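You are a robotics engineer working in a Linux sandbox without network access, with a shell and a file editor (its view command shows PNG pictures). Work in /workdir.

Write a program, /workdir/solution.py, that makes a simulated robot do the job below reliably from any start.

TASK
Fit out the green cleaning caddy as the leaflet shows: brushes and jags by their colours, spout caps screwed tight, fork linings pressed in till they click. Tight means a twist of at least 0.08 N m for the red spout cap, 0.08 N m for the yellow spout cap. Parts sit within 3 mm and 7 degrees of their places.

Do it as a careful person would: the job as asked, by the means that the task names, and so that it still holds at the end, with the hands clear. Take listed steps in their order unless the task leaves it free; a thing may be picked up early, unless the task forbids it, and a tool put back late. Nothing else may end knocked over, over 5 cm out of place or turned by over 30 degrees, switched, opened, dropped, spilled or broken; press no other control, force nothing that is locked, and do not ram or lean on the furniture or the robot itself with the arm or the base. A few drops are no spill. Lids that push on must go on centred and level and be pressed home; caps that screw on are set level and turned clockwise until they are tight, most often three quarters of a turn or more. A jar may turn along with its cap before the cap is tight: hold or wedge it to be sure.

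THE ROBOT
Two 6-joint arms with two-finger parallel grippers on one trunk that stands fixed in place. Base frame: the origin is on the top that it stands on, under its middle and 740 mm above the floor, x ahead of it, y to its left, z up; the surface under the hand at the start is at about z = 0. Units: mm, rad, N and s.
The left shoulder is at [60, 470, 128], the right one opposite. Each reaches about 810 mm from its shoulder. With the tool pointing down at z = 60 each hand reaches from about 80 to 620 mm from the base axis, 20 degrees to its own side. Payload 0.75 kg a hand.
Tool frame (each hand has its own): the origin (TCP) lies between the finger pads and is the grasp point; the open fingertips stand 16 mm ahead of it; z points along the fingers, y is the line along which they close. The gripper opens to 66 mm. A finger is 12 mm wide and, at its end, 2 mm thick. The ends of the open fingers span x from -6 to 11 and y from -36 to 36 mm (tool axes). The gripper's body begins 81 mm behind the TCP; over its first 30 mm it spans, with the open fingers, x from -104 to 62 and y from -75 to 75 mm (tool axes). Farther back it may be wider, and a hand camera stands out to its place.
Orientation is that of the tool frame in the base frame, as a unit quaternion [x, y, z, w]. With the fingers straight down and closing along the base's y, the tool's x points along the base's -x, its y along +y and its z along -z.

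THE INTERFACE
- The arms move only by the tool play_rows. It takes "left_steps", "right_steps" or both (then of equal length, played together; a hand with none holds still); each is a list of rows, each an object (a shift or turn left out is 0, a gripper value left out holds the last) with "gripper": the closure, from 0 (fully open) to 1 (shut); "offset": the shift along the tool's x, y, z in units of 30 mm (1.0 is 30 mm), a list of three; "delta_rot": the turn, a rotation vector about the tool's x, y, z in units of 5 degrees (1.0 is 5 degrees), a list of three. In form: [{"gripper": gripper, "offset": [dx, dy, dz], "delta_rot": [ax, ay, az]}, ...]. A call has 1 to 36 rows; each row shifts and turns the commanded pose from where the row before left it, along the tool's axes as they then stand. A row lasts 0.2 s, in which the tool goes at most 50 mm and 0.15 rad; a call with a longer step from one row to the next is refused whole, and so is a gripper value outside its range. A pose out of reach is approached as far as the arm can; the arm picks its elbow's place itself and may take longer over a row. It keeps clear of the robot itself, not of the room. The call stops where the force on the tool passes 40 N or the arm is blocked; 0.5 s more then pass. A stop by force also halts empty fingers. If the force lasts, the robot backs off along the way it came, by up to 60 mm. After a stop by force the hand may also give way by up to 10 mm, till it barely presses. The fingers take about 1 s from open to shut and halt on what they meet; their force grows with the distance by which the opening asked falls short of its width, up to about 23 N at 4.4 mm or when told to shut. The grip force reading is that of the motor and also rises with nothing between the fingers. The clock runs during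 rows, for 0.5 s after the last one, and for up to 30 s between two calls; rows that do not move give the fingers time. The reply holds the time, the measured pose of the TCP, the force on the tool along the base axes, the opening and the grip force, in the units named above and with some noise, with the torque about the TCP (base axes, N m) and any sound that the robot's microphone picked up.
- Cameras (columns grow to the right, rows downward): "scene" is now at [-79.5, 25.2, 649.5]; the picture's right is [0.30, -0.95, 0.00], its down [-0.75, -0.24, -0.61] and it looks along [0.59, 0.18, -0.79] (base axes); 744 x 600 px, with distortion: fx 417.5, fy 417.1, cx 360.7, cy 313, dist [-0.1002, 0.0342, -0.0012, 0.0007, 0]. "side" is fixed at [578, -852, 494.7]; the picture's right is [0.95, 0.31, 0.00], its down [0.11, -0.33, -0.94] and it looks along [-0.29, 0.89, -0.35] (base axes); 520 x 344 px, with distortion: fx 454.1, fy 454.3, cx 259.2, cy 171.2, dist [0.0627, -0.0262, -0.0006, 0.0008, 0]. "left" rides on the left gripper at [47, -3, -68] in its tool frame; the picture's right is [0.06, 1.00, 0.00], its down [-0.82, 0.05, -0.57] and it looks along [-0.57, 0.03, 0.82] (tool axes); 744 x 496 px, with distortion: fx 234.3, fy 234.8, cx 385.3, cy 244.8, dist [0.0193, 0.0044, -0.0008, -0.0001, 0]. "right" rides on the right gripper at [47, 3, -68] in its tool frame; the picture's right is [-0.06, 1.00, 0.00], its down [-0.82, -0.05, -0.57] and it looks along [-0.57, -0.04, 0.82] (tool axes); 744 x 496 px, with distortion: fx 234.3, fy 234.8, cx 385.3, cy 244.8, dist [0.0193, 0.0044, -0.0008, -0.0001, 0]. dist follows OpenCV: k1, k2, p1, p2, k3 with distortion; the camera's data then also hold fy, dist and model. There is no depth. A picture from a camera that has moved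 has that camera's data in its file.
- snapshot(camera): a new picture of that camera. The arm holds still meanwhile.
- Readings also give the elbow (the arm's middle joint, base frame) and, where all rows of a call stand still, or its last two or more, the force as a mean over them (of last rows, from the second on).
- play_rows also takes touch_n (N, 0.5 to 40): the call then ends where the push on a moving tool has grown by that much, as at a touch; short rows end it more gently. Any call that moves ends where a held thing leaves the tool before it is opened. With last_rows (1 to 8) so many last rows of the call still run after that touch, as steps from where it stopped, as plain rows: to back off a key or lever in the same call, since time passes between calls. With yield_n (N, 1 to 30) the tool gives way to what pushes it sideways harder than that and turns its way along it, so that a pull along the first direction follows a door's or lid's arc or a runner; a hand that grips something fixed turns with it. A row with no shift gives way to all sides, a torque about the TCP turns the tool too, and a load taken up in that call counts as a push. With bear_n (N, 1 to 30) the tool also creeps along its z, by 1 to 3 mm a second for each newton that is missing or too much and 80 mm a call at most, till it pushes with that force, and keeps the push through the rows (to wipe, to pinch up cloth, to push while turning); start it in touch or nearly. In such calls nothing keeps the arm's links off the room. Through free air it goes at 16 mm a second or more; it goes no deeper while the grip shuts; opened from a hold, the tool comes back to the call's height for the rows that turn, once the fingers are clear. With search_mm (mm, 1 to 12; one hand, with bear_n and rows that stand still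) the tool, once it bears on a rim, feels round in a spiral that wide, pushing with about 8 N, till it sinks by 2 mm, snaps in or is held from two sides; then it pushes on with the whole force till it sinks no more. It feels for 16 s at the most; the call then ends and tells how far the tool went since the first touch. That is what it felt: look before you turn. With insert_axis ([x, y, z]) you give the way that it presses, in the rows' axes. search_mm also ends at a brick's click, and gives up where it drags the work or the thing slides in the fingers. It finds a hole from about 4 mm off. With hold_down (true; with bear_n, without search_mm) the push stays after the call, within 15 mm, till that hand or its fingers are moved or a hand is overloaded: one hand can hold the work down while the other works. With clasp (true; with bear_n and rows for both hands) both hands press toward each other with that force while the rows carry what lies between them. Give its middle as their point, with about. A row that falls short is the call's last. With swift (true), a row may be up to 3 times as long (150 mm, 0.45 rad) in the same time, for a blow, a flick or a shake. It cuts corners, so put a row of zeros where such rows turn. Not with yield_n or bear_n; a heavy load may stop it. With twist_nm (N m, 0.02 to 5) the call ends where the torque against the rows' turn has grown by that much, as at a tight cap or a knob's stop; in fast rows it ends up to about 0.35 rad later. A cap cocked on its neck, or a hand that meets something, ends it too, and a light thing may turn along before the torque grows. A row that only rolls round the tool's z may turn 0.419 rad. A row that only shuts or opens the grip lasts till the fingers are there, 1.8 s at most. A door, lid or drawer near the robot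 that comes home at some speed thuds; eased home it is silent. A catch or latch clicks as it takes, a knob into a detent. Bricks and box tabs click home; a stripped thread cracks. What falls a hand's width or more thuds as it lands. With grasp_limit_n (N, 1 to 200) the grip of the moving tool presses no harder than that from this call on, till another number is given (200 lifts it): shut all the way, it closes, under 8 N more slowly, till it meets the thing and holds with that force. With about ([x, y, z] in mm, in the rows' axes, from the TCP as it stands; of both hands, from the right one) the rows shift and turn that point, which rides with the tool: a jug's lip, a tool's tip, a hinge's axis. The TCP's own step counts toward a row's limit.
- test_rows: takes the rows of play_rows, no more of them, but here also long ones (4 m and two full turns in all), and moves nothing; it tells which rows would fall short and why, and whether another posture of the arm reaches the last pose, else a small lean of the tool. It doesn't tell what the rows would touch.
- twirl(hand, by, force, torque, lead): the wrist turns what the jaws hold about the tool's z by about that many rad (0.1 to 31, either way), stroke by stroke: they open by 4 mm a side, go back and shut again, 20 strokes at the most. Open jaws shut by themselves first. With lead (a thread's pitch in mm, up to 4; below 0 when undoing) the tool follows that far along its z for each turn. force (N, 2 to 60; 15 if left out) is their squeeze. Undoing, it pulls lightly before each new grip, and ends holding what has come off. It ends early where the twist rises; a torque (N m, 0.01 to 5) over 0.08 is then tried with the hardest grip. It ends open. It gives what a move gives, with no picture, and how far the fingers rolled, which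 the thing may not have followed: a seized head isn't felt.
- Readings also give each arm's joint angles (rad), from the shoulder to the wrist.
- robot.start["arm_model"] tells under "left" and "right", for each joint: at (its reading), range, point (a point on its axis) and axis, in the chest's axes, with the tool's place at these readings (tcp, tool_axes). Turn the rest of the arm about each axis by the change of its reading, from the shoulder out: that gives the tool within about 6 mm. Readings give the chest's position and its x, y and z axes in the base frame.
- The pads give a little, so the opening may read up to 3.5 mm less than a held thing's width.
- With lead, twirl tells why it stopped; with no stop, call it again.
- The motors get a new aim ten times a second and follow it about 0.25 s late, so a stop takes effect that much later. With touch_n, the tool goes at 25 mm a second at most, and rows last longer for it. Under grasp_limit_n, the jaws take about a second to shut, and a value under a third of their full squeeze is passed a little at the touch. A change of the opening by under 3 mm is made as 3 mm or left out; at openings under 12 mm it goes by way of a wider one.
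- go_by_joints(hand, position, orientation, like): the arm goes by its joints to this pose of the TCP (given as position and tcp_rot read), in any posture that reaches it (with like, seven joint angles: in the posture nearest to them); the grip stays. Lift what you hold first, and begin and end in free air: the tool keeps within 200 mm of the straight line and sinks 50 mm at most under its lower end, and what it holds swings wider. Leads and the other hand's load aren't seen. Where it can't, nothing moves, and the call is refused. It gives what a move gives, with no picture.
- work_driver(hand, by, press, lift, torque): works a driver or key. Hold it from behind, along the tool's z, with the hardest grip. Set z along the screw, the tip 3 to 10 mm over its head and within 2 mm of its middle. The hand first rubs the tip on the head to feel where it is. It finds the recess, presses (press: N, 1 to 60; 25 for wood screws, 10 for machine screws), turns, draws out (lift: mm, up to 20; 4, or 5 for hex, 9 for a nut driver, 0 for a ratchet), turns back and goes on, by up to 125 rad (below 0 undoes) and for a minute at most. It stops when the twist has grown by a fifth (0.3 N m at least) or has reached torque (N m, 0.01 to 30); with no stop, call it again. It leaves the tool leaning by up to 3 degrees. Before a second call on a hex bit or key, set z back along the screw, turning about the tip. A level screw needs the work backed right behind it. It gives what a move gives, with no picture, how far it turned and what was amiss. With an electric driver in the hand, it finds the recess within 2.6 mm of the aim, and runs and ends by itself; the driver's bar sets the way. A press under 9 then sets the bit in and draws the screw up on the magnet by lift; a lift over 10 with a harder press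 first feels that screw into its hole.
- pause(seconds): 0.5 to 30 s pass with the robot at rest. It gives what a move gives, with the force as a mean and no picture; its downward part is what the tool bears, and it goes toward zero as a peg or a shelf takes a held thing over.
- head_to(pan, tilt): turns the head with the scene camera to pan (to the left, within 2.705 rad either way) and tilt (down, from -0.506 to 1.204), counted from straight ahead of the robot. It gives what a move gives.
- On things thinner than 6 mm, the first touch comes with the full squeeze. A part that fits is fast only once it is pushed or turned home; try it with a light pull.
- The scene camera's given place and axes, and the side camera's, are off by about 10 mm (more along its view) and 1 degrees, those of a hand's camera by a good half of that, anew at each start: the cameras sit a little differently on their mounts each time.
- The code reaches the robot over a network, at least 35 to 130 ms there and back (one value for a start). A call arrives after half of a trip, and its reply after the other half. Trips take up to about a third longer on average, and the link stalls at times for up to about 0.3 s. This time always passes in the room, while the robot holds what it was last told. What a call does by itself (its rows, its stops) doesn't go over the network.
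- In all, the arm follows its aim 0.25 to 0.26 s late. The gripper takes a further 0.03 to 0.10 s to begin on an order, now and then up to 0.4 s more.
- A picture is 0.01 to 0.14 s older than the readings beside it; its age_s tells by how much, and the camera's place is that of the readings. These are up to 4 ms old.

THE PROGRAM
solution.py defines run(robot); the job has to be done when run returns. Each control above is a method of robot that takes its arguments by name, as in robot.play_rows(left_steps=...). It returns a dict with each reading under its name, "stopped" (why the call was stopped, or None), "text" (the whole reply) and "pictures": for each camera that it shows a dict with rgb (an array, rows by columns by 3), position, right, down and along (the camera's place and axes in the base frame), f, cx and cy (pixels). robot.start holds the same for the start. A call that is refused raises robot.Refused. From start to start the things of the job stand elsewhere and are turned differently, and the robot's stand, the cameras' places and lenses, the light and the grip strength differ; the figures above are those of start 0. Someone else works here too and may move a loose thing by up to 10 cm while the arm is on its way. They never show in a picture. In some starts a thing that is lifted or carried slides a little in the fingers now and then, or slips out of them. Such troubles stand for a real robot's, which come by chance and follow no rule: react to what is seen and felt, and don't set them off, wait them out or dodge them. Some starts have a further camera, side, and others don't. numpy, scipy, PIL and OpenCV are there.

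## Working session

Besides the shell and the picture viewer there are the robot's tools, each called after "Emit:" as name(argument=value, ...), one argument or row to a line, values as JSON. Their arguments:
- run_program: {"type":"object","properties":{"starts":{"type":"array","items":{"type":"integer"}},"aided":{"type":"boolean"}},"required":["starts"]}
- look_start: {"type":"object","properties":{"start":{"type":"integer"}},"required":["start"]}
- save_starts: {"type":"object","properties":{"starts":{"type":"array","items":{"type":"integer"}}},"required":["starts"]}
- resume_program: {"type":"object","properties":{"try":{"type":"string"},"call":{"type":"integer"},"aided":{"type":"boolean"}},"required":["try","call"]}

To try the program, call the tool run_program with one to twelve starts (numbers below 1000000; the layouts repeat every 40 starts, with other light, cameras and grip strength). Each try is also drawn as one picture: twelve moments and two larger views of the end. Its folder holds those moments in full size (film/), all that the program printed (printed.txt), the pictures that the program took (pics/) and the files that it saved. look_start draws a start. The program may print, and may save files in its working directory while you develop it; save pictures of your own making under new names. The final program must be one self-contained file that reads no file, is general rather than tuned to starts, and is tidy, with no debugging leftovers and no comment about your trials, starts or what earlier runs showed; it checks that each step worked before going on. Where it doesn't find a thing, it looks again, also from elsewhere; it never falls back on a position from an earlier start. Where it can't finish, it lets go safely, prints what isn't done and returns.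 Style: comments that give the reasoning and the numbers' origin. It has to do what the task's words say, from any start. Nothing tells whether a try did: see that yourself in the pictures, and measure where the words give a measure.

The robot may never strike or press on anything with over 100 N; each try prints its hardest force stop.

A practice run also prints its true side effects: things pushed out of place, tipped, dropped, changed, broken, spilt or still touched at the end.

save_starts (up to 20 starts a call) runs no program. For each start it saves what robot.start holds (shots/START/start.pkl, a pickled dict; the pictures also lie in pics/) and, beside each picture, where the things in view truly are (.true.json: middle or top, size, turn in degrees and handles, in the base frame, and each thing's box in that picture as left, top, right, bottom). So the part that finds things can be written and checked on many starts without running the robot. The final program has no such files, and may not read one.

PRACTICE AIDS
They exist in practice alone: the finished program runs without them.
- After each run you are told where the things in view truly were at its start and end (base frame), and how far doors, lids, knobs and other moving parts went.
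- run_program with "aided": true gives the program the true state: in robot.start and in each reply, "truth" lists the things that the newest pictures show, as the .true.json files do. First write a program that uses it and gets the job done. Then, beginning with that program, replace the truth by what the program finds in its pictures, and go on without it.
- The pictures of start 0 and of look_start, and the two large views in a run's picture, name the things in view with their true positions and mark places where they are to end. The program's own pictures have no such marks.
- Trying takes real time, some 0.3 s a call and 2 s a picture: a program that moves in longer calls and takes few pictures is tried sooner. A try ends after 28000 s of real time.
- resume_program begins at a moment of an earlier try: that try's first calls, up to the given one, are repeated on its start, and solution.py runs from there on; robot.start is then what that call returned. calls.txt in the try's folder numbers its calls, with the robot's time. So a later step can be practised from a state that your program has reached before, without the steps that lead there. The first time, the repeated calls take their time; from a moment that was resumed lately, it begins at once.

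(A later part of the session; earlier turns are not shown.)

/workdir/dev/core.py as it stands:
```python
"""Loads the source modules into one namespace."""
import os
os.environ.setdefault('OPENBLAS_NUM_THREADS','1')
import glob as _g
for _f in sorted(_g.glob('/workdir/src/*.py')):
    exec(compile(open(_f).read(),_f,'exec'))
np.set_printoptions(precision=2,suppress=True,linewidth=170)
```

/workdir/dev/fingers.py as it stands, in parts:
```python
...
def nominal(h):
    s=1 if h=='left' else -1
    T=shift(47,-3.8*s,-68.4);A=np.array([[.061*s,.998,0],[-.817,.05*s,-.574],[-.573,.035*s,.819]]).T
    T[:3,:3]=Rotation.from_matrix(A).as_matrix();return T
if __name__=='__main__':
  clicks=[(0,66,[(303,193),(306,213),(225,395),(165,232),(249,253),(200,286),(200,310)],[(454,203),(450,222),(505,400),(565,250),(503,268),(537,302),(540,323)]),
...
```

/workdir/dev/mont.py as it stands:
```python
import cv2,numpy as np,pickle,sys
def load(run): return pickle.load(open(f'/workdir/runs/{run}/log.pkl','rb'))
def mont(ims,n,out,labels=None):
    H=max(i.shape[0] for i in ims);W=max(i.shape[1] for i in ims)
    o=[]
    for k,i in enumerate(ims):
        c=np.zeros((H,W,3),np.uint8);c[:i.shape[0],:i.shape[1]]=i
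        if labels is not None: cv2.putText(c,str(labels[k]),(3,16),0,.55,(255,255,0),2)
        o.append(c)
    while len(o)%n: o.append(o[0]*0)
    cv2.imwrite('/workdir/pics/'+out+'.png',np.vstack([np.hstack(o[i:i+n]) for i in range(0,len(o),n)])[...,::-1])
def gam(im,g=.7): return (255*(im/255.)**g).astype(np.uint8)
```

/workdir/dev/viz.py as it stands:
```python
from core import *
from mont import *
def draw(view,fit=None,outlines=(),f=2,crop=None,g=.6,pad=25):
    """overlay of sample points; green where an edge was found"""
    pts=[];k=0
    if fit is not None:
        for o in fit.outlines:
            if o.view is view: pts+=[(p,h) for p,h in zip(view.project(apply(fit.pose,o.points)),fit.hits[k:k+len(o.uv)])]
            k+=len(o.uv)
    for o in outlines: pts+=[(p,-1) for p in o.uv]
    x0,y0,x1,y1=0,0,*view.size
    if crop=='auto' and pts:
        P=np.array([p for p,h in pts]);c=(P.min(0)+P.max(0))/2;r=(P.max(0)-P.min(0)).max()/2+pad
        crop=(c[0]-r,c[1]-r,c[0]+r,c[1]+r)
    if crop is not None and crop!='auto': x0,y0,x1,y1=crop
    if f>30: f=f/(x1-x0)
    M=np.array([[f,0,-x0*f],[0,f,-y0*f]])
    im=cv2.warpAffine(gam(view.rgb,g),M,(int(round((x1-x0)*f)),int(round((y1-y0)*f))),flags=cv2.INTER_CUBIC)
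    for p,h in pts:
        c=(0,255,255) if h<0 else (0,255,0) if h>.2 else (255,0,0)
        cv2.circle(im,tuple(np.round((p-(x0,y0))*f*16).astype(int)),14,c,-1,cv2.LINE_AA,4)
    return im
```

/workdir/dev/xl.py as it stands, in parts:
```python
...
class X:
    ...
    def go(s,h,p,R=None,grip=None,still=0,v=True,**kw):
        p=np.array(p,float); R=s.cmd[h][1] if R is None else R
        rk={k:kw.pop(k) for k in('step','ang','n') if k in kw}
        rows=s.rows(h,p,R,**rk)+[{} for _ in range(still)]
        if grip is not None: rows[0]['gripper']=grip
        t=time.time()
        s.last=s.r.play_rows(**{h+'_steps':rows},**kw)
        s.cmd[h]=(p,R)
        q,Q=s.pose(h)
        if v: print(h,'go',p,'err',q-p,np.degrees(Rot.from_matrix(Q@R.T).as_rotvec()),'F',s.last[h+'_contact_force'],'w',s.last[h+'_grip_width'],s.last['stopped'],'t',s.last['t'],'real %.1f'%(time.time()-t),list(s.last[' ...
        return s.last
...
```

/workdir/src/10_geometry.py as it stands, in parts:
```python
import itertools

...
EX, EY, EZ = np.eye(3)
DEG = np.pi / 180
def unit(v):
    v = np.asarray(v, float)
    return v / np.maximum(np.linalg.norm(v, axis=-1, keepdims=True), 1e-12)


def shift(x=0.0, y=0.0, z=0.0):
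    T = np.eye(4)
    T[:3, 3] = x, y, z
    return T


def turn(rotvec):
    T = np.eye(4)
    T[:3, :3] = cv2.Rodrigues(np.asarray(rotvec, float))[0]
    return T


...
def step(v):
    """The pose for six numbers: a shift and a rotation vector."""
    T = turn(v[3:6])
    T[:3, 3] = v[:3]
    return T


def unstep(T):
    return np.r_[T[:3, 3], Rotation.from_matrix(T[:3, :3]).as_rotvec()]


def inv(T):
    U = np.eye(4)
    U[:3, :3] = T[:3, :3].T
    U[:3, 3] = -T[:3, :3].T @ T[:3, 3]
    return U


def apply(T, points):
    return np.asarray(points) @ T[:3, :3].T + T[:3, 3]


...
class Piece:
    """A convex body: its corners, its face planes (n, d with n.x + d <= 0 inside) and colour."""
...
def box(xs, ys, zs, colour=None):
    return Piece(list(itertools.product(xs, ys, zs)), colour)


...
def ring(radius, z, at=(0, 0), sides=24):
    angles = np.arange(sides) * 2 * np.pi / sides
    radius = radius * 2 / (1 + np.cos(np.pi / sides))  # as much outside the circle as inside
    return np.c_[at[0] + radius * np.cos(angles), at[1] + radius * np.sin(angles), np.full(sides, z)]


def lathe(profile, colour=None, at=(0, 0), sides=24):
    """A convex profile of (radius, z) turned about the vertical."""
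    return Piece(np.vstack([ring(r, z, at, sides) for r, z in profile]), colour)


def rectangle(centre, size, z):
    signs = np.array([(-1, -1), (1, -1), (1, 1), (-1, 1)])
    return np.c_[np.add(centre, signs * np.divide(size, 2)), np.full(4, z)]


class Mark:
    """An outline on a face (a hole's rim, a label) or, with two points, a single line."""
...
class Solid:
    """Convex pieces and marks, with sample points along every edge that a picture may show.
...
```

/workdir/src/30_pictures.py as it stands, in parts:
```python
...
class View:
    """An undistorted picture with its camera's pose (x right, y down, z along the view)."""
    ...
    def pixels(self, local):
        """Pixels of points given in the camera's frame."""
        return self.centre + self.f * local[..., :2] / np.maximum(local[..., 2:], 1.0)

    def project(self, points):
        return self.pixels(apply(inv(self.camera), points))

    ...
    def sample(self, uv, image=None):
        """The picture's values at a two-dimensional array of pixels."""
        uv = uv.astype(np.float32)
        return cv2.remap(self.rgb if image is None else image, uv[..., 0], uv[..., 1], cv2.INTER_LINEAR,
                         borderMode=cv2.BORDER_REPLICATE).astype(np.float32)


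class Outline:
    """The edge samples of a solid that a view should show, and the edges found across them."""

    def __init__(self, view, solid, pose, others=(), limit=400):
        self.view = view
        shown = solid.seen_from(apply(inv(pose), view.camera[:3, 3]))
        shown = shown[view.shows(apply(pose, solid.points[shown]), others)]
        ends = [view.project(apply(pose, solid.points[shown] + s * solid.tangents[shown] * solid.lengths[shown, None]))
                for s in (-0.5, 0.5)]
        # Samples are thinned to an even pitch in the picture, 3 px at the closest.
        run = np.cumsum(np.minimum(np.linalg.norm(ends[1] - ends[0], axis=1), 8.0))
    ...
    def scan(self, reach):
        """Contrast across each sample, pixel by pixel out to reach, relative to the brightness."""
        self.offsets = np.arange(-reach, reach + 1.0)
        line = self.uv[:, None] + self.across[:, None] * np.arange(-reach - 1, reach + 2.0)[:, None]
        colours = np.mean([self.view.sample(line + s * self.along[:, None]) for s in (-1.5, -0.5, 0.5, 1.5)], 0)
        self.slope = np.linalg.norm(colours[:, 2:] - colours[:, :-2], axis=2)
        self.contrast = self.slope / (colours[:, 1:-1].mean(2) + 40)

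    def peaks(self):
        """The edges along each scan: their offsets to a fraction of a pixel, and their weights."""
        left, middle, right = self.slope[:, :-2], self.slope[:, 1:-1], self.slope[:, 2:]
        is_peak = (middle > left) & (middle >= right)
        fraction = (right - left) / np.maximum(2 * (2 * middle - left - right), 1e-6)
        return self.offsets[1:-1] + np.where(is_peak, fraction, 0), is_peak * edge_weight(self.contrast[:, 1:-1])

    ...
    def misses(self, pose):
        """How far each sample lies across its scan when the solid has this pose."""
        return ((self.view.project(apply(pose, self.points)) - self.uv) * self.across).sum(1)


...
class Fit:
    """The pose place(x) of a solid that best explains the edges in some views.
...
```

```bash
cd /workdir/dev; python3 - <<'E'
from viz import *
ims=[]
for run in ('005_start0','005_start4','005_start8'):
  L=load(run)
  for h in('left','right'):
    st=np.array([View(l[1]).rgb for l in L if l[0]==h and l[2][h+'_grip_width']>65])
    m=np.percentile(st,85,axis=0).mean(2).astype(np.float32)
    big=cv2.resize(m,None,fx=4,fy=4,interpolation=cv2.INTER_CUBIC)
    thr=(np.median(m[:150])+np.percentile(m[300:],25))/2
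    cs,_=cv2.findContours((big[600:]<thr).astype(np.uint8),cv2.RETR_LIST,cv2.CHAIN_APPROX_NONE)
    print(run,h,thr)
    for c in cs:
        if cv2.contourArea(c)>16*600:
            print('   ',' '.join('(%.0f,%.0f)'%tuple(p) for p in (cv2.approxPolyDP(c,4,True)[:,0]+[0,600]-1.5)/4))
E
```

```text
005_start0 left 79.875
    (503,270) (509,274) (540,302) (588,308) (597,310) (604,320) (605,326) (603,330) (565,368) (546,330)
    (247,255) (192,315) (166,355) (159,350) (123,309) (122,304) (124,298) (128,293) (133,290) (144,288) (199,286) (245,254)
    (-0,227) (-0,495) (743,495) (743,274) (723,274) (705,263) (693,259) (676,256) (605,256) (457,202) (454,202) (448,221) (504,405) (510,419) (516,426) (520,429) (529,429) (531,431) (546,468) (545,469) (177,462) (176,459) (196,422) (198,420) (206,421) (214,417) (221,410) (229,397) (306,215) (306,208) (303,194) (300,193) (131,233) (54,225)
005_start0 right 105.066666
    (293,209) (287,208) (62,286) (30,293) (-0,293) (-0,380) (29,383) (140,353) (232,281) (235,280) (167,365) (152,388) (123,442) (104,464) (33,438) (-0,434) (-0,495) (204,495) (204,484) (214,464) (299,229)
    (467,198) (463,217) (464,223) (560,465) (570,484) (570,495) (743,495) (743,429) (717,431) (678,450) (674,451) (659,434) (615,364) (587,331) (549,290) (552,290) (613,339) (716,364) (743,363) (743,261) (722,261) (705,258) (472,197)
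005_start4 left 68.975
    (469,212) (463,235) (545,485) (545,495) (743,495) (743,451) (715,454) (649,475) (629,449) (605,400) (592,378) (536,302) (536,301) (606,365) (718,407) (743,405) (743,306) (723,307) (707,304) (691,299) (474,212)
    (295,203) (282,205) (49,273) (26,277) (-0,277) (-0,379) (30,381) (139,350) (201,301) (214,292) (213,296) (146,370) (103,439) (81,463) (34,446) (-0,442) (-0,495) (191,495) (190,483) (199,467) (299,228) (299,221)
005_start4 right 84.433334
    (262,281) (220,337) (206,358) (183,407) (127,363) (126,357) (128,349) (139,338) (157,333) (217,321)
    (320,202) (314,202) (129,267) (49,265) (26,269) (-0,268) (-0,495) (224,495) (224,485) (228,473) (237,472) (247,465) (257,449) (264,432) (324,224)
    (484,192) (480,215) (580,426) (594,447) (611,461) (619,465) (630,465) (640,480) (639,495) (743,495) (743,370) (720,372) (675,402) (668,394) (633,342) (624,332) (544,252) (546,253) (633,304) (721,312) (743,312) (743,238) (723,238) (496,193)
005_start8 left 104.475
    (453,196) (447,220) (521,461) (533,486) (533,495) (743,495) (743,405) (718,406) (625,449) (611,431) (575,360) (514,277) (583,338) (694,368) (709,377) (720,388) (743,387) (743,275) (709,276) (674,270) (473,201)
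    (272,185) (261,186) (26,228) (-0,228) (-0,328) (28,329) (74,322) (204,250) (206,250) (104,348) (93,360) (43,428) (33,438) (-0,435) (-0,495) (140,495) (139,481) (153,462) (278,210)
005_start8 right 112.78334
    (289,194) (285,194) (29,263) (-0,263) (-0,351) (30,352) (116,336) (233,259) (148,357) (139,369) (99,436) (78,459) (75,459) (33,443) (-0,440) (-0,495) (187,495) (186,483) (199,460) (296,217)
    (472,186) (467,212) (568,457) (582,484) (581,495) (743,495) (743,441) (715,444) (696,452) (674,427) (635,365) (621,347) (539,260) (541,259) (636,324) (721,338) (743,337) (743,236) (720,236) (687,228) (477,186)
```

```bash
cd /workdir/dev; cat > bundle.py <<'E'
from viz import *
from scipy.spatial import cKDTree
def bundle(make,th,sig,obs,poses,psig,reaches=(5,4,3,3),verbose=True):
    """obs: (view, group, key, others); make(th,key)->Solid; poses[group]: pose in the view's world"""
    names=list(th); t0=np.array([th[n] for n in names],float); t=t0.copy(); ts=np.array([sig.get(n,sig.get('*',3)) for n in names])
    G=len(poses); X=np.zeros((G,6)); nt=len(t); N=nt+6*G
    pr=np.r_[ts,np.array(psig if np.ndim(psig)>1 else [psig]*G).ravel()]**-2.
    for reach in reaches:
        S={}
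        for key in set(o[2] for o in obs):
            s=make(dict(zip(names,t)),key); D=[]
            for i in range(nt):
                tt=t.copy();tt[i]+=.002
                p=make(dict(zip(names,tt)),key).points
                d,j=cKDTree(p).query(s.points); D.append(np.where(d[:,None]<.02,(p[j]-s.points)/.002,0))
            S[key]=s,np.array(D).reshape(nt,-1,3)
        rows=[]
        for view,g,key,others in obs:
            s,D=S[key]; P=poses[g]@step(X[g]); o=Outline(view,s,P,others)
            if len(o.uv)<6: continue
            o.scan(reach+1); off,w=o.peaks(); m0=o.misses(P); J=np.zeros((len(m0),nt+6))
            for i in range(nt): J[:,i]=(((view.project(apply(P,o.points+.01*D[i][o.index]))-o.uv)*o.across).sum(1)-m0)/.01
            for i in range(6):
                d=np.zeros(6);d[i]=1e-2 if i<3 else 1e-4
                J[:,nt+i]=(o.misses(poses[g]@step(X[g]+d))-m0)/d[i]
            rows.append((g,J,m0,off,w))
        dx=np.zeros(N)
        for sc in np.geomspace(reach*.7,max(.6,reach*.2),4):
            H=np.diag(pr); b=-pr*(np.r_[t-t0,X.ravel()]+dx); rs=[];sup=[]
            for g,J,m0,off,w in rows:
                ix=np.r_[:nt,nt+6*g:nt+6*g+6]; now=m0+J@dx[ix]
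                l=w*np.exp(-.5*((off-now[:,None])/sc)**2); c=l.argmax(1); r=np.arange(len(c)); W=l[r,c]*4; e=off[r,c]-now
                H[np.ix_(ix,ix)]+=J.T@(J*W[:,None]); b[ix]+=J.T@(W*e); rs.append(e[W>.5]); sup.append(np.mean(W>.8))
            dx+=np.linalg.solve(H,b)
        t+=dx[:nt]; X+=dx[nt:].reshape(G,6)
    sd=np.sqrt(np.diag(np.linalg.inv(H)))
    if verbose:
        print('rms %.2f'%np.sqrt(np.mean(np.concatenate(rs)**2)),'support',np.percentile(sup,[0,25,50,100]))
        print(' '.join(f'{n}={v:.2f}({s:.2f})' for n,v,s in zip(names,t,sd)))
    return dict(zip(names,t)),[p@step(x) for p,x in zip(poses,X)],np.array(sup)
E
cat > fing2.py <<'E'
from bundle import *
from fingers import nominal
from scipy.optimize import least_squares
# A B F(E2) G(E3) C D E
cl=[[[(303,193),(306,215),(229,397),(131,233),(245,254),(199,286),(192,315)],[(454,202),(448,221),(504,405),(605,256),(503,270),(540,302),(546,330)]],
[[(292,208),(299,229),(214,464),(62,286),(232,281),(140,353),(167,365)],[(467,197),(463,220),(560,465),(705,258),(552,290),(613,339),(615,364)]],
[[(295,203),(299,226),(199,467),(49,273),(214,292),(139,350),(146,370)],[(469,211),(463,235),(545,485),(691,299),(536,301),(606,365),(592,378)]],
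[[(320,202),(324,224),(264,432),(129,267),(262,281),(217,321),(220,337)],[(484,192),(480,215),(580,426),(723,238),(546,253),(633,304),(624,332)]],
[[(272,184),(278,210),(153,462),(26,228),(204,250),(74,322),(104,348)],[(453,196),(447,220),(521,461),(674,270),(514,277),(583,338),(575,360)]],
[[(289,193),(296,217),(199,460),(29,263),(233,259),(116,336),(148,357)],[(472,185),(467,212),(568,457),(687,228),(541,259),(636,324),(621,347)]]]
def res(x):
    A,B=x[0:3],x[3:6];F=np.r_[x[6:8],-40];G=np.r_[x[8:10],-15];D=x[10:13];C=np.r_[x[13:15],-5];E=np.r_[x[15:17],-30];C2=np.r_[x[17:19],-5];r=[]
    for c,(l,rr) in enumerate(cl):
        T=inv(nominal(['left','right'][c%2])@step(x[19+6*c:25+6*c]))
        for s,pts in((-1,l),(1,rr)):
            u=np.array(pts,float)-(385.3,244.8)
            P=apply(T,(np.array([A,B,F,G,D,C,E,C2])+[0,33,0])*[1,s,1]);p=P[:,:2]/P[:,2:]*234.3
            r+=list((p[:2]-u[:2]).ravel()*.7)+list((p[4]-u[5]).ravel()*.3)
            for a,b,q in((p[1],p[2],u[2]),(p[0],p[3],u[3]),(p[4],p[5],u[4]),(p[4],p[5],u[5]),(p[6],p[7],u[4]),(p[6],p[7],u[6])):
                t=unit(b-a);r.append(t[0]*(q-a)[1]-t[1]*(q-a)[0])
    return np.r_[r,x[19:]/np.tile([4,4,10,.015,.015,.015],6),A[2]-16,B[2]-16,(A[0]+B[0])/2-2.5,A[1]*3,B[1]*3]
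x=least_squares(res,np.r_[8,0,16,-4,0,16,-25,2,25,10,15,2,-25,5,2,-12,8,-2,4,np.zeros(36)]);print(x.x[:19]);print(x.x[19:].reshape(6,6)*[1,1,1,57,57,57]);print(x.fun[:144].reshape(12,12))
E
python3 fing2.py
```

```text
[  8.04  -0.03  16.16  -2.11  -0.02  16.13 -20.41   4.49  14.77  12.47  10.84   4.89 -43.74   2.84   1.54  -7.15  17.5   -1.02  10.52]
[[  4.37   4.59 -10.8    0.21  -0.08   0.09]
 [  1.68  -0.77   3.69  -0.29  -0.25   0.01]
 [  2.79  -2.94   3.05  -0.3   -0.36   0.24]
 [ -7.73   3.66  -1.97   0.59   0.06  -0.08]
 [  7.61   2.35   5.89  -0.67   0.83   0.15]
 [  1.18   2.96   7.13  -0.31  -0.03  -0.8 ]]
[[-0.19  0.18 -0.11 -0.53 -0.46  0.65 -0.05 -0.86 -1.13 -0.91 -0.59  0.69]
 [-0.53 -0.28  0.28  0.5   0.1   0.1  -1.23  0.56 -0.57  0.02 -0.49  0.16]
 [-0.14 -0.95  0.08  0.27 -0.22  0.14 -0.03  0.07  0.12  0.1  -0.38  0.16]
 [-0.02 -0.3   0.33  0.42 -0.43 -0.34  0.65 -0.2   0.26 -0.01  0.57 -0.28]
 [-0.06  0.16  0.12  0.41  0.33 -0.02 -0.64  0.05 -0.17 -0.62  0.01  0.44]
 [ 0.12  0.68 -0.21 -0.47  0.05 -0.1  -0.76  0.07 -0.41 -0.36 -0.17 -0.21]
 [-0.35 -0.4   0.43 -0.44 -0.03 -0.2   0.09  0.63  1.23  0.57  0.8  -1.31]
 [ 0.13  0.18 -0.07  0.15 -0.18  0.02  0.97 -0.34  0.15  0.37  0.13 -0.  ]
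 [ 0.31  0.69  0.03  0.31 -0.05  0.18 -0.45  0.02 -0.36 -0.46 -0.27  0.51]
 [ 0.44 -0.31  0.42 -0.4  -0.03 -0.29 -0.69  0.1  -0.29 -0.66 -0.33  0.75]
 [-0.02  0.27  0.28  0.63 -0.29  0.01  0.72 -0.16  0.48  0.51  0.41 -0.51]
 [-0.32  0.2   0.16 -0.72  0.01  0.03  0.37 -0.15  0.69  0.08 -0.01 -0.12]]
```

```bash
cd /workdir/dev; cat > fing3.py <<'E'
from bundle import *
from fingers import nominal
th=dict(ax=8.04,ay=0,az=16.1,bx=-2.1,by=0,bz=16.1,fx=-20.4,fy=4.5,gx=14.8,gy=12.5,hx=8.2,hy=1,dx=10.84,dy=4.89,cx=2.84,cy=1.54,ex=-7.15,ey=17.5,kx=-1.,ky=10.5)
def lines(t):
    L=lambda a,b,u,v:(np.array(a)+(np.subtract(b,a))*u,np.array(a)+(np.subtract(b,a))*v)
    A=(t['ax'],t['ay'],t['az']);B=(t['bx'],t['by'],t['bz'])
    return [L((t['gx'],t['gy'],-15),(t['hx'],t['hy'],16),-.45,.93),L(A,B,.15,.85),L(B,(t['fx'],t['fy'],-40),.05,1.1),
       L((t['ex'],t['ey'],-30),(t['kx'],t['ky'],-5),-.2,.2),L((t['cx'],t['cy'],-5),(t['dx'],t['dy'],-43.7),.65,.93)]
def make(t,w):
    M=[]
    for s in(1,-1):
        for a,b in lines(t): M.append(Mark((np.array([a,b][::s])+[0,w/2,0])*[1,s,1],(.57,0,-.82)))
    return Solid([box((0,1),(0,1),(-300,-299))],M,1.)
def coarse(v,s):
    o=Outline(v,s,np.eye(4),limit=80)
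    g=np.log(cv2.GaussianBlur(v.rgb.astype(np.float32).mean(2),(0,0),1.5)+10)
    P=apply(inv(v.camera),o.points);best=np.zeros(3)
    for sp,n in(((2,2,3),8),((.7,.7,1),3)):
        grid=best+np.array(list(itertools.product(range(-n,n+1),repeat=3)))*sp
        uv=v.pixels(P-grid[:,None])
        sc=np.clip(v.sample(uv+4*o.across,g)-v.sample(uv-4*o.across,g),-.7,.7).mean(1)
        best=grid[sc.argmin()]
    return v.camera@shift(*best),sc.min(),sc.max()
if __name__=='__main__':
  obs=[];poses=[];tag=[]
  for s in range(40):
    d=pickle.load(open(f'../shots/{s}/start.pkl','rb'))
    for h in('left','right'):
        v=View(d['pictures'][h]);v.camera=nominal(h);C,a,b=coarse(v,make(th,66))
        g=len(poses);poses.append(v.camera@inv(C));obs.append((v,g,66,()));tag.append((s,h))
        if s in(0,4,8):
            for l in load(f'005_start{s}')[2:8]:
                if l[0]==h: v=View(l[1]);v.camera=nominal(h);obs.append((v,g,l[2][h+'_grip_width'],()))
  t,P,sup=bundle(make,th,{'*':.5,'ay':.2,'az':.2},obs,poses,[3,3,3,.02,.02,.02],reaches=(8,6,4,3))
  M=np.array([unstep(inv(nominal(h))@inv(p)@nominal(h)) for p,(s,h) in zip(P,tag)])*[1,1,1,57.3,57.3,57.3]
  print(M.mean(0),M.std(0),M[::2].mean(0),M[1::2].mean(0),np.abs(M).max(0));print(np.sort(sup)[:10])
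  pickle.dump((t,P,tag),open('fing.pkl','wb'))
  mont([draw(o[0],outlines=[Outline(o[0],make(t,o[2]),P[o[1]])],f=1,crop=(0,150,744,496)) for o in [obs[i] for i in (0,2,3,4)+tuple(np.argsort(sup)[:4])]],2,'a')
E
time python3 fing3.py
```

```text
rms 0.24 support [0.86 0.95 0.97 1.  ]
ax=8.04(0.50) ay=0.01(0.04) az=16.08(0.16) bx=-1.56(0.17) by=0.00(0.02) bz=16.19(0.18) fx=-21.69(0.19) fy=5.56(0.02) gx=14.56(0.16) gy=15.50(0.09) hx=8.38(0.17) hy=1.80(0.13) dx=10.19(0.18) dy=6.34(0.05) cx=3.11(0.19) cy=1.87(0.14) ex=-8.89(0.18) ey=19.85(0.08) kx=-0.15(0.27) ky=9.75(0.25)
[ 0.53 -0.03  0.8  -0.17  0.    0.01] [3.88 3.12 6.2  0.35 0.35 0.32] [ 0.93 -0.24  1.87 -0.24 -0.06  0.07] [ 0.12  0.18 -0.27 -0.09  0.07 -0.05] [ 9.68  8.09 13.85  1.04  0.95  0.91]
[0.86 0.87 0.88 0.89 0.9  0.9  0.91 0.92 0.92 0.92]Traceback (most recent call last):
  File "/workdir/dev/fing3.py", line 38, in <module>
    mont([draw(o[0],outlines=[Outline(o[0],make(t,o[2]),P[o[1]])],f=1,crop=(0,150,744,496)) for o in [obs[i] for i in (0,2,3,4)+tuple(np.argsort(sup)[:4])]],2,'a')
          ~~~~^^^^^^^^^^^^^^^^^^^^^^^^^^^^^^^^^^^^^^^^^^^^^^^^^^^^^^^^^^^^^^^^^^^^^^^^^^^^^
  File "/workdir/dev/viz.py", line 18, in draw
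    im=cv2.warpAffine(gam(view.rgb,g),M,(int(round((x1-x0)*f)),int(round((y1-y0)*f))),flags=cv2.INTER_CUBIC)
cv2.error: OpenCV(4.12.0) /io/opencv/modules/imgproc/src/imgwarp.cpp:2729: error: (-215:Assertion failed) (M0.type() == CV_32F || M0.type() == CV_64F) && M0.rows == 2 && M0.cols == 3 in function 'warpAffine'


real	0m8.985s
user	0m8.109s
sys	0m0.770s
```

View /workdir/pics/a.png

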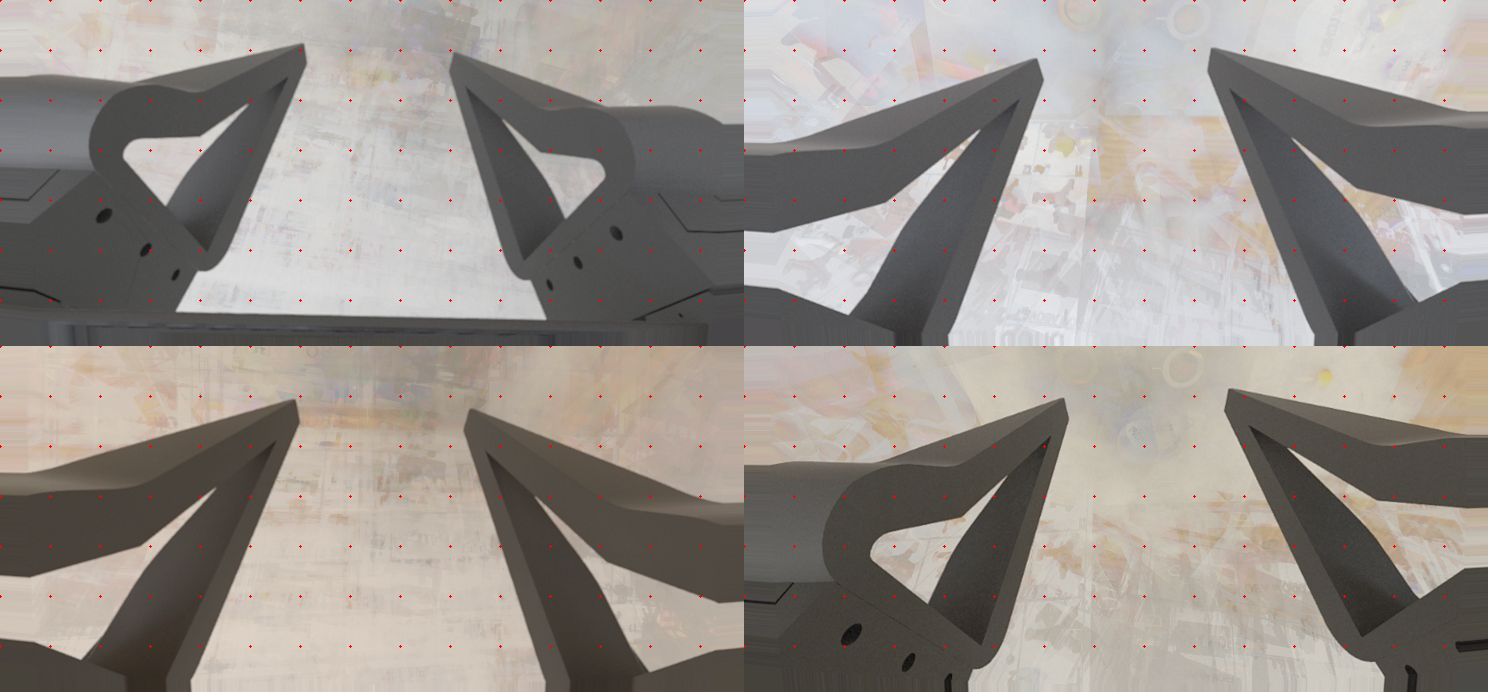

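```bash
cd /workdir; sed -i 's/M=np.array(\[\[f,0,-x0\*f\],\[0,f,-y0\*f\]\])/M=np.array([[f,0,-x0*f],[0,f,-y0*f]],float)/' dev/viz.py
python3 - <<'E'
s=open('src/30_pictures.py').read()
s=s.replace('''

class Outline:''','''
    @functools.cached_property
    def edge_distance(self):
        """For each of 8 directions, every pixel's distance to the nearest edge running that way."""
        smooth = cv2.GaussianBlur(self.rgb.astype(np.float32), (0, 0), 0.8)
        dx, dy = (cv2.Sobel(smooth, cv2.CV_32F, *d, scale=0.25) for d in ((1, 0), (0, 1)))
        xx, yy, xy = (dx * dx).sum(2), (dy * dy).sum(2), (dx * dy).sum(2)
        normal = 0.5 * np.arctan2(2 * xy, xx - yy)
        contrast = 1000 * np.sqrt(xx + yy) / (smooth.mean(2) + 40)
        thin = cv2.Canny(*((contrast * f(normal)).astype(np.int16) for f in (np.cos, np.sin)), 50, 80, L2gradient=True)
        thin = (thin > 0) & self.valid
        index = normal * 8 / np.pi
        maps = [cv2.distanceTransform((~(thin & (np.abs((index - k + 4) % 8 - 4) < 1))).view(np.uint8), cv2.DIST_L2, 3)
                for k in range(8)]
        return np.minimum(np.array(maps) * 8, 255).astype(np.uint8)  # in eighths of a pixel

    def on_edges(self, uv, across, blur):
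        """How well samples (the last axis) lie on edges of their own direction, from 0 to 1."""
        index = np.round(np.arctan2(across[:, 1], across[:, 0]) * 8 / np.pi).astype(int) % 8
        u, v = (np.clip(uv[..., k] + 0.5, 0, self.size[k] - 1).astype(int) for k in (0, 1))
        return np.exp(-0.5 * (np.arange(256) / 8 / blur) ** 2).astype(np.float32)[self.edge_distance[index, v, u]]


class Outline:''')
open('src/30_pictures.py','w').write(s)
s=open('src/10_geometry.py').read()
open('src/10_geometry.py','w').write(s.replace('import itertools','import functools\nimport itertools'))
E
cd dev; cat > caddy.py <<'E'
from bundle import *
from fingers import nominal
import fing3,xl
ft=pickle.load(open('fing.pkl','rb'))
def mount(s,h): return inv(ft[1][ft[2].index((s,h))])@nominal(h)
def finger_block(w):
    P=[]
    for s in(1,-1):
        P.append(Piece((np.array([(9,0,17),(-2,0,17),(9,2.5,17),(-2,2.5,17),(22,25,-45),(26,5,-45),(-24,5,-45),(-22,25,-45)])+[0,w/2,0])*[1,s,1]))
        P.append(Piece((np.array(list(itertools.product((-26,30),(5,32),(-40,-66))))+[0,w/2,0])*[1,s,1]))
    return Solid(P,spacing=50)
th=dict(bx=-35,by=73.5,bw=57,bl=106,tx=-38,ty=-29,tr=25.6,ox=-34.5,oy=-102.5,ow=35,sx=33,sy=-40.5,sw=45,hx=38,hy=103.5,hr=4,px=38,py=44.5,pr=2.5,ph=62,ky=165,kw=17,kl=71,ez=62,W=75,Wy=180,ey=150,rz=48,rw=4,deck=42,bf=28,tf=28,of=18,sf=18)
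def make(t,key=None):
    D=t['deck']
    P=[box((-t['W'],t['W']),(-t['ey'],t['ey']),(12,D))]+[box((-t['W'],t['W']),(s*t['ey'],s*t['Wy']),(12,t['ez'])) for s in(1,-1)]+[box((s*t['W'],s*(t['W']-t['rw'])),(-t['ey'],t['ey']),(D,t['rz'])) for s in(1,-1)]
    P.append(lathe([(t['pr'],D),(t['pr'],t['ph'])],at=(t['px'],t['py']),sides=12))
    M=[rectangle((t['bx'],t['by']),(t['bw'],t['bl']),D),rectangle((t['ox'],t['oy']),(t['ow'],)*2,D),rectangle((t['sx'],t['sy']),(t['sw'],)*2,D),ring(t['tr'],D,(t['tx'],t['ty']),48),ring(t['hr'],D,(t['hx'],t['hy']),16)]
    M+=[rectangle((0,s*t['ky']),(t['kl'],t['kw']),t['ez']) for s in(1,-1)]
    return Solid(P,[Mark(m,EZ) for m in M],rounded=True)
def coarse(v,s,pose):
    o=Outline(v,s,pose,limit=200);P=apply(inv(v.camera)@pose,o.points)
    g=np.array(list(itertools.product(np.arange(-9,9.1,1)*DEG,repeat=3)))
    uv=v.pixels(np.einsum('nij,kj->nki',Rotation.from_rotvec(g).as_matrix(),P))
    sc=v.on_edges(uv,o.across,4).mean(1)
    return v.camera@turn(g[sc.argmax()])@inv(v.camera)@pose,sc.max()
def views(run,s,hands=('left',)):
    for k,l in enumerate(load(run)):
        h=l[0]
        if h not in hands: continue
        v=View(l[1]);tool=v.camera@inv(nominal(h));v.tool=tool;v.mount=mount(s,h);v.camera=tool@v.mount
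        v.blockers=[(finger_block(l[2][h+'_grip_width']),inv(v.mount))];v.k=k;v.r=l[2];v.h=h;v.s=s
        yield v
if __name__=='__main__':
  S=make(th);obs=[];poses=[]
  for s,sh in((0,0),(4,0),(8,50)):
    for v in views(f'005_start{s}',s):
        if v.k in(0,)+tuple(range(18-6*(s==8),30-6*(s==8))):
            p0=shift(320,180+sh,0);p,sc=coarse(v,S,p0)
            f=Fit([(v,S)],lambda x:p@step(x),[8,8,8,.04,.04,.04],reaches=(10,8,6,4))
            print(s,v.k,'%.2f %.2f'%(sc,f.support),f.count,end=' | ')
            obs.append((v,len(poses),0,()));poses.append(f.pose)
  t,P,sup=bundle(make,th,{'*':2,'deck':.01},obs,poses,[5,5,5,.03,.03,.03],reaches=(8,6,6,4,4,3))
  print(sup)
  pickle.dump((t,P),open('caddy.pkl','wb'))
  mont([draw(obs[i][0],Fit([(obs[i][0],make(t))],lambda x:P[i],[1],reaches=(3,)),f=1) for i in (0,1,5,13,18,22)],2,'a')
E
time python3 caddy.py
```

```text
0 0 0.88 0.73 400 | 0 18 0.75 0.60 383 | 0 19 0.67 0.36 398 | 0 20 0.65 0.74 391 | 0 21 0.71 0.56 362 | 0 22 0.69 0.58 371 | 0 23 0.68 0.56 381 | 0 24 0.70 0.45 373 | 0 25 0.68 0.52 390 | 0 26 0.75 0.29 400 | 0 27 0.76 0.49 381 | 0 28 0.85 0.69 400 | 0 29 0.68 0.61 386 | 4 0 0.74 0.66 400 | 4 18 0.63 0.43 357 | 4 19 0.55 0.64 365 | 4 20 0.62 0.66 368 | 4 21 0.61 0.37 356 | 4 22 0.62 0.30 371 | 4 23 0.62 0.46 386 | 4 24 0.75 0.38 354 | 4 25 0.75 0.36 392 | 4 26 0.36 0.18 397 | 4 27 0.56 0.37 371 | 4 28 0.79 0.48 399 | 4 29 0.78 0.55 392 | 8 0 0.71 0.65 400 | 8 12 0.66 0.56 362 | 8 13 0.54 0.37 356 | 8 14 0.62 0.61 353 | 8 15 0.58 0.31 337 | 8 16 0.57 0.31 371 | 8 17 0.64 0.56 377 | 8 18 0.77 0.50 343 | 8 19 0.72 0.27 391 | 8 20 0.46 0.24 375 | 8 21 0.64 0.43 361 | 8 22 0.83 0.43 400 | 8 23 0.70 0.49 388 | rms 0.39 support [0.17 0.56 0.91 0.99]
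bx=-33.31(0.02) by=74.75(0.04) bw=56.99(0.03) bl=105.82(0.06) tx=-37.30(0.02) ty=-27.94(0.03) tr=25.51(0.02) ox=-31.33(0.02) oy=-101.74(0.05) ow=34.96(0.03) sx=36.48(0.02) sy=-39.93(0.04) sw=45.00(2.00) hx=40.42(0.04) hy=104.76(0.06) hr=4.37(0.02) px=40.49(0.05) py=44.91(0.05) pr=2.66(0.02) ph=62.46(0.14) ky=161.40(0.08) kw=16.72(0.02) kl=73.37(0.07) ez=62.20(0.04) W=73.16(0.04) Wy=176.08(0.09) ey=144.90(0.09) rz=48.97(0.04) rw=1.20(0.03) deck=42.00(0.01) bf=28.00(2.00) tf=28.00(2.00) of=18.00(2.00) sf=18.00(2.00)
[0.94 0.98 0.69 0.99 0.92 0.94 0.94 0.96 0.64 0.53 0.65 0.94 0.95 0.94 0.91 0.96 0.97 0.66 0.55 0.88 0.49 0.55 0.17 0.56 0.94 0.93 0.95 0.56 0.4  0.98 0.48
 0.92 0.92 0.75 0.45 0.28 0.56 0.65 0.96]
real	0m20.963s
user	0m20.527s
sys	0m0.399s
```

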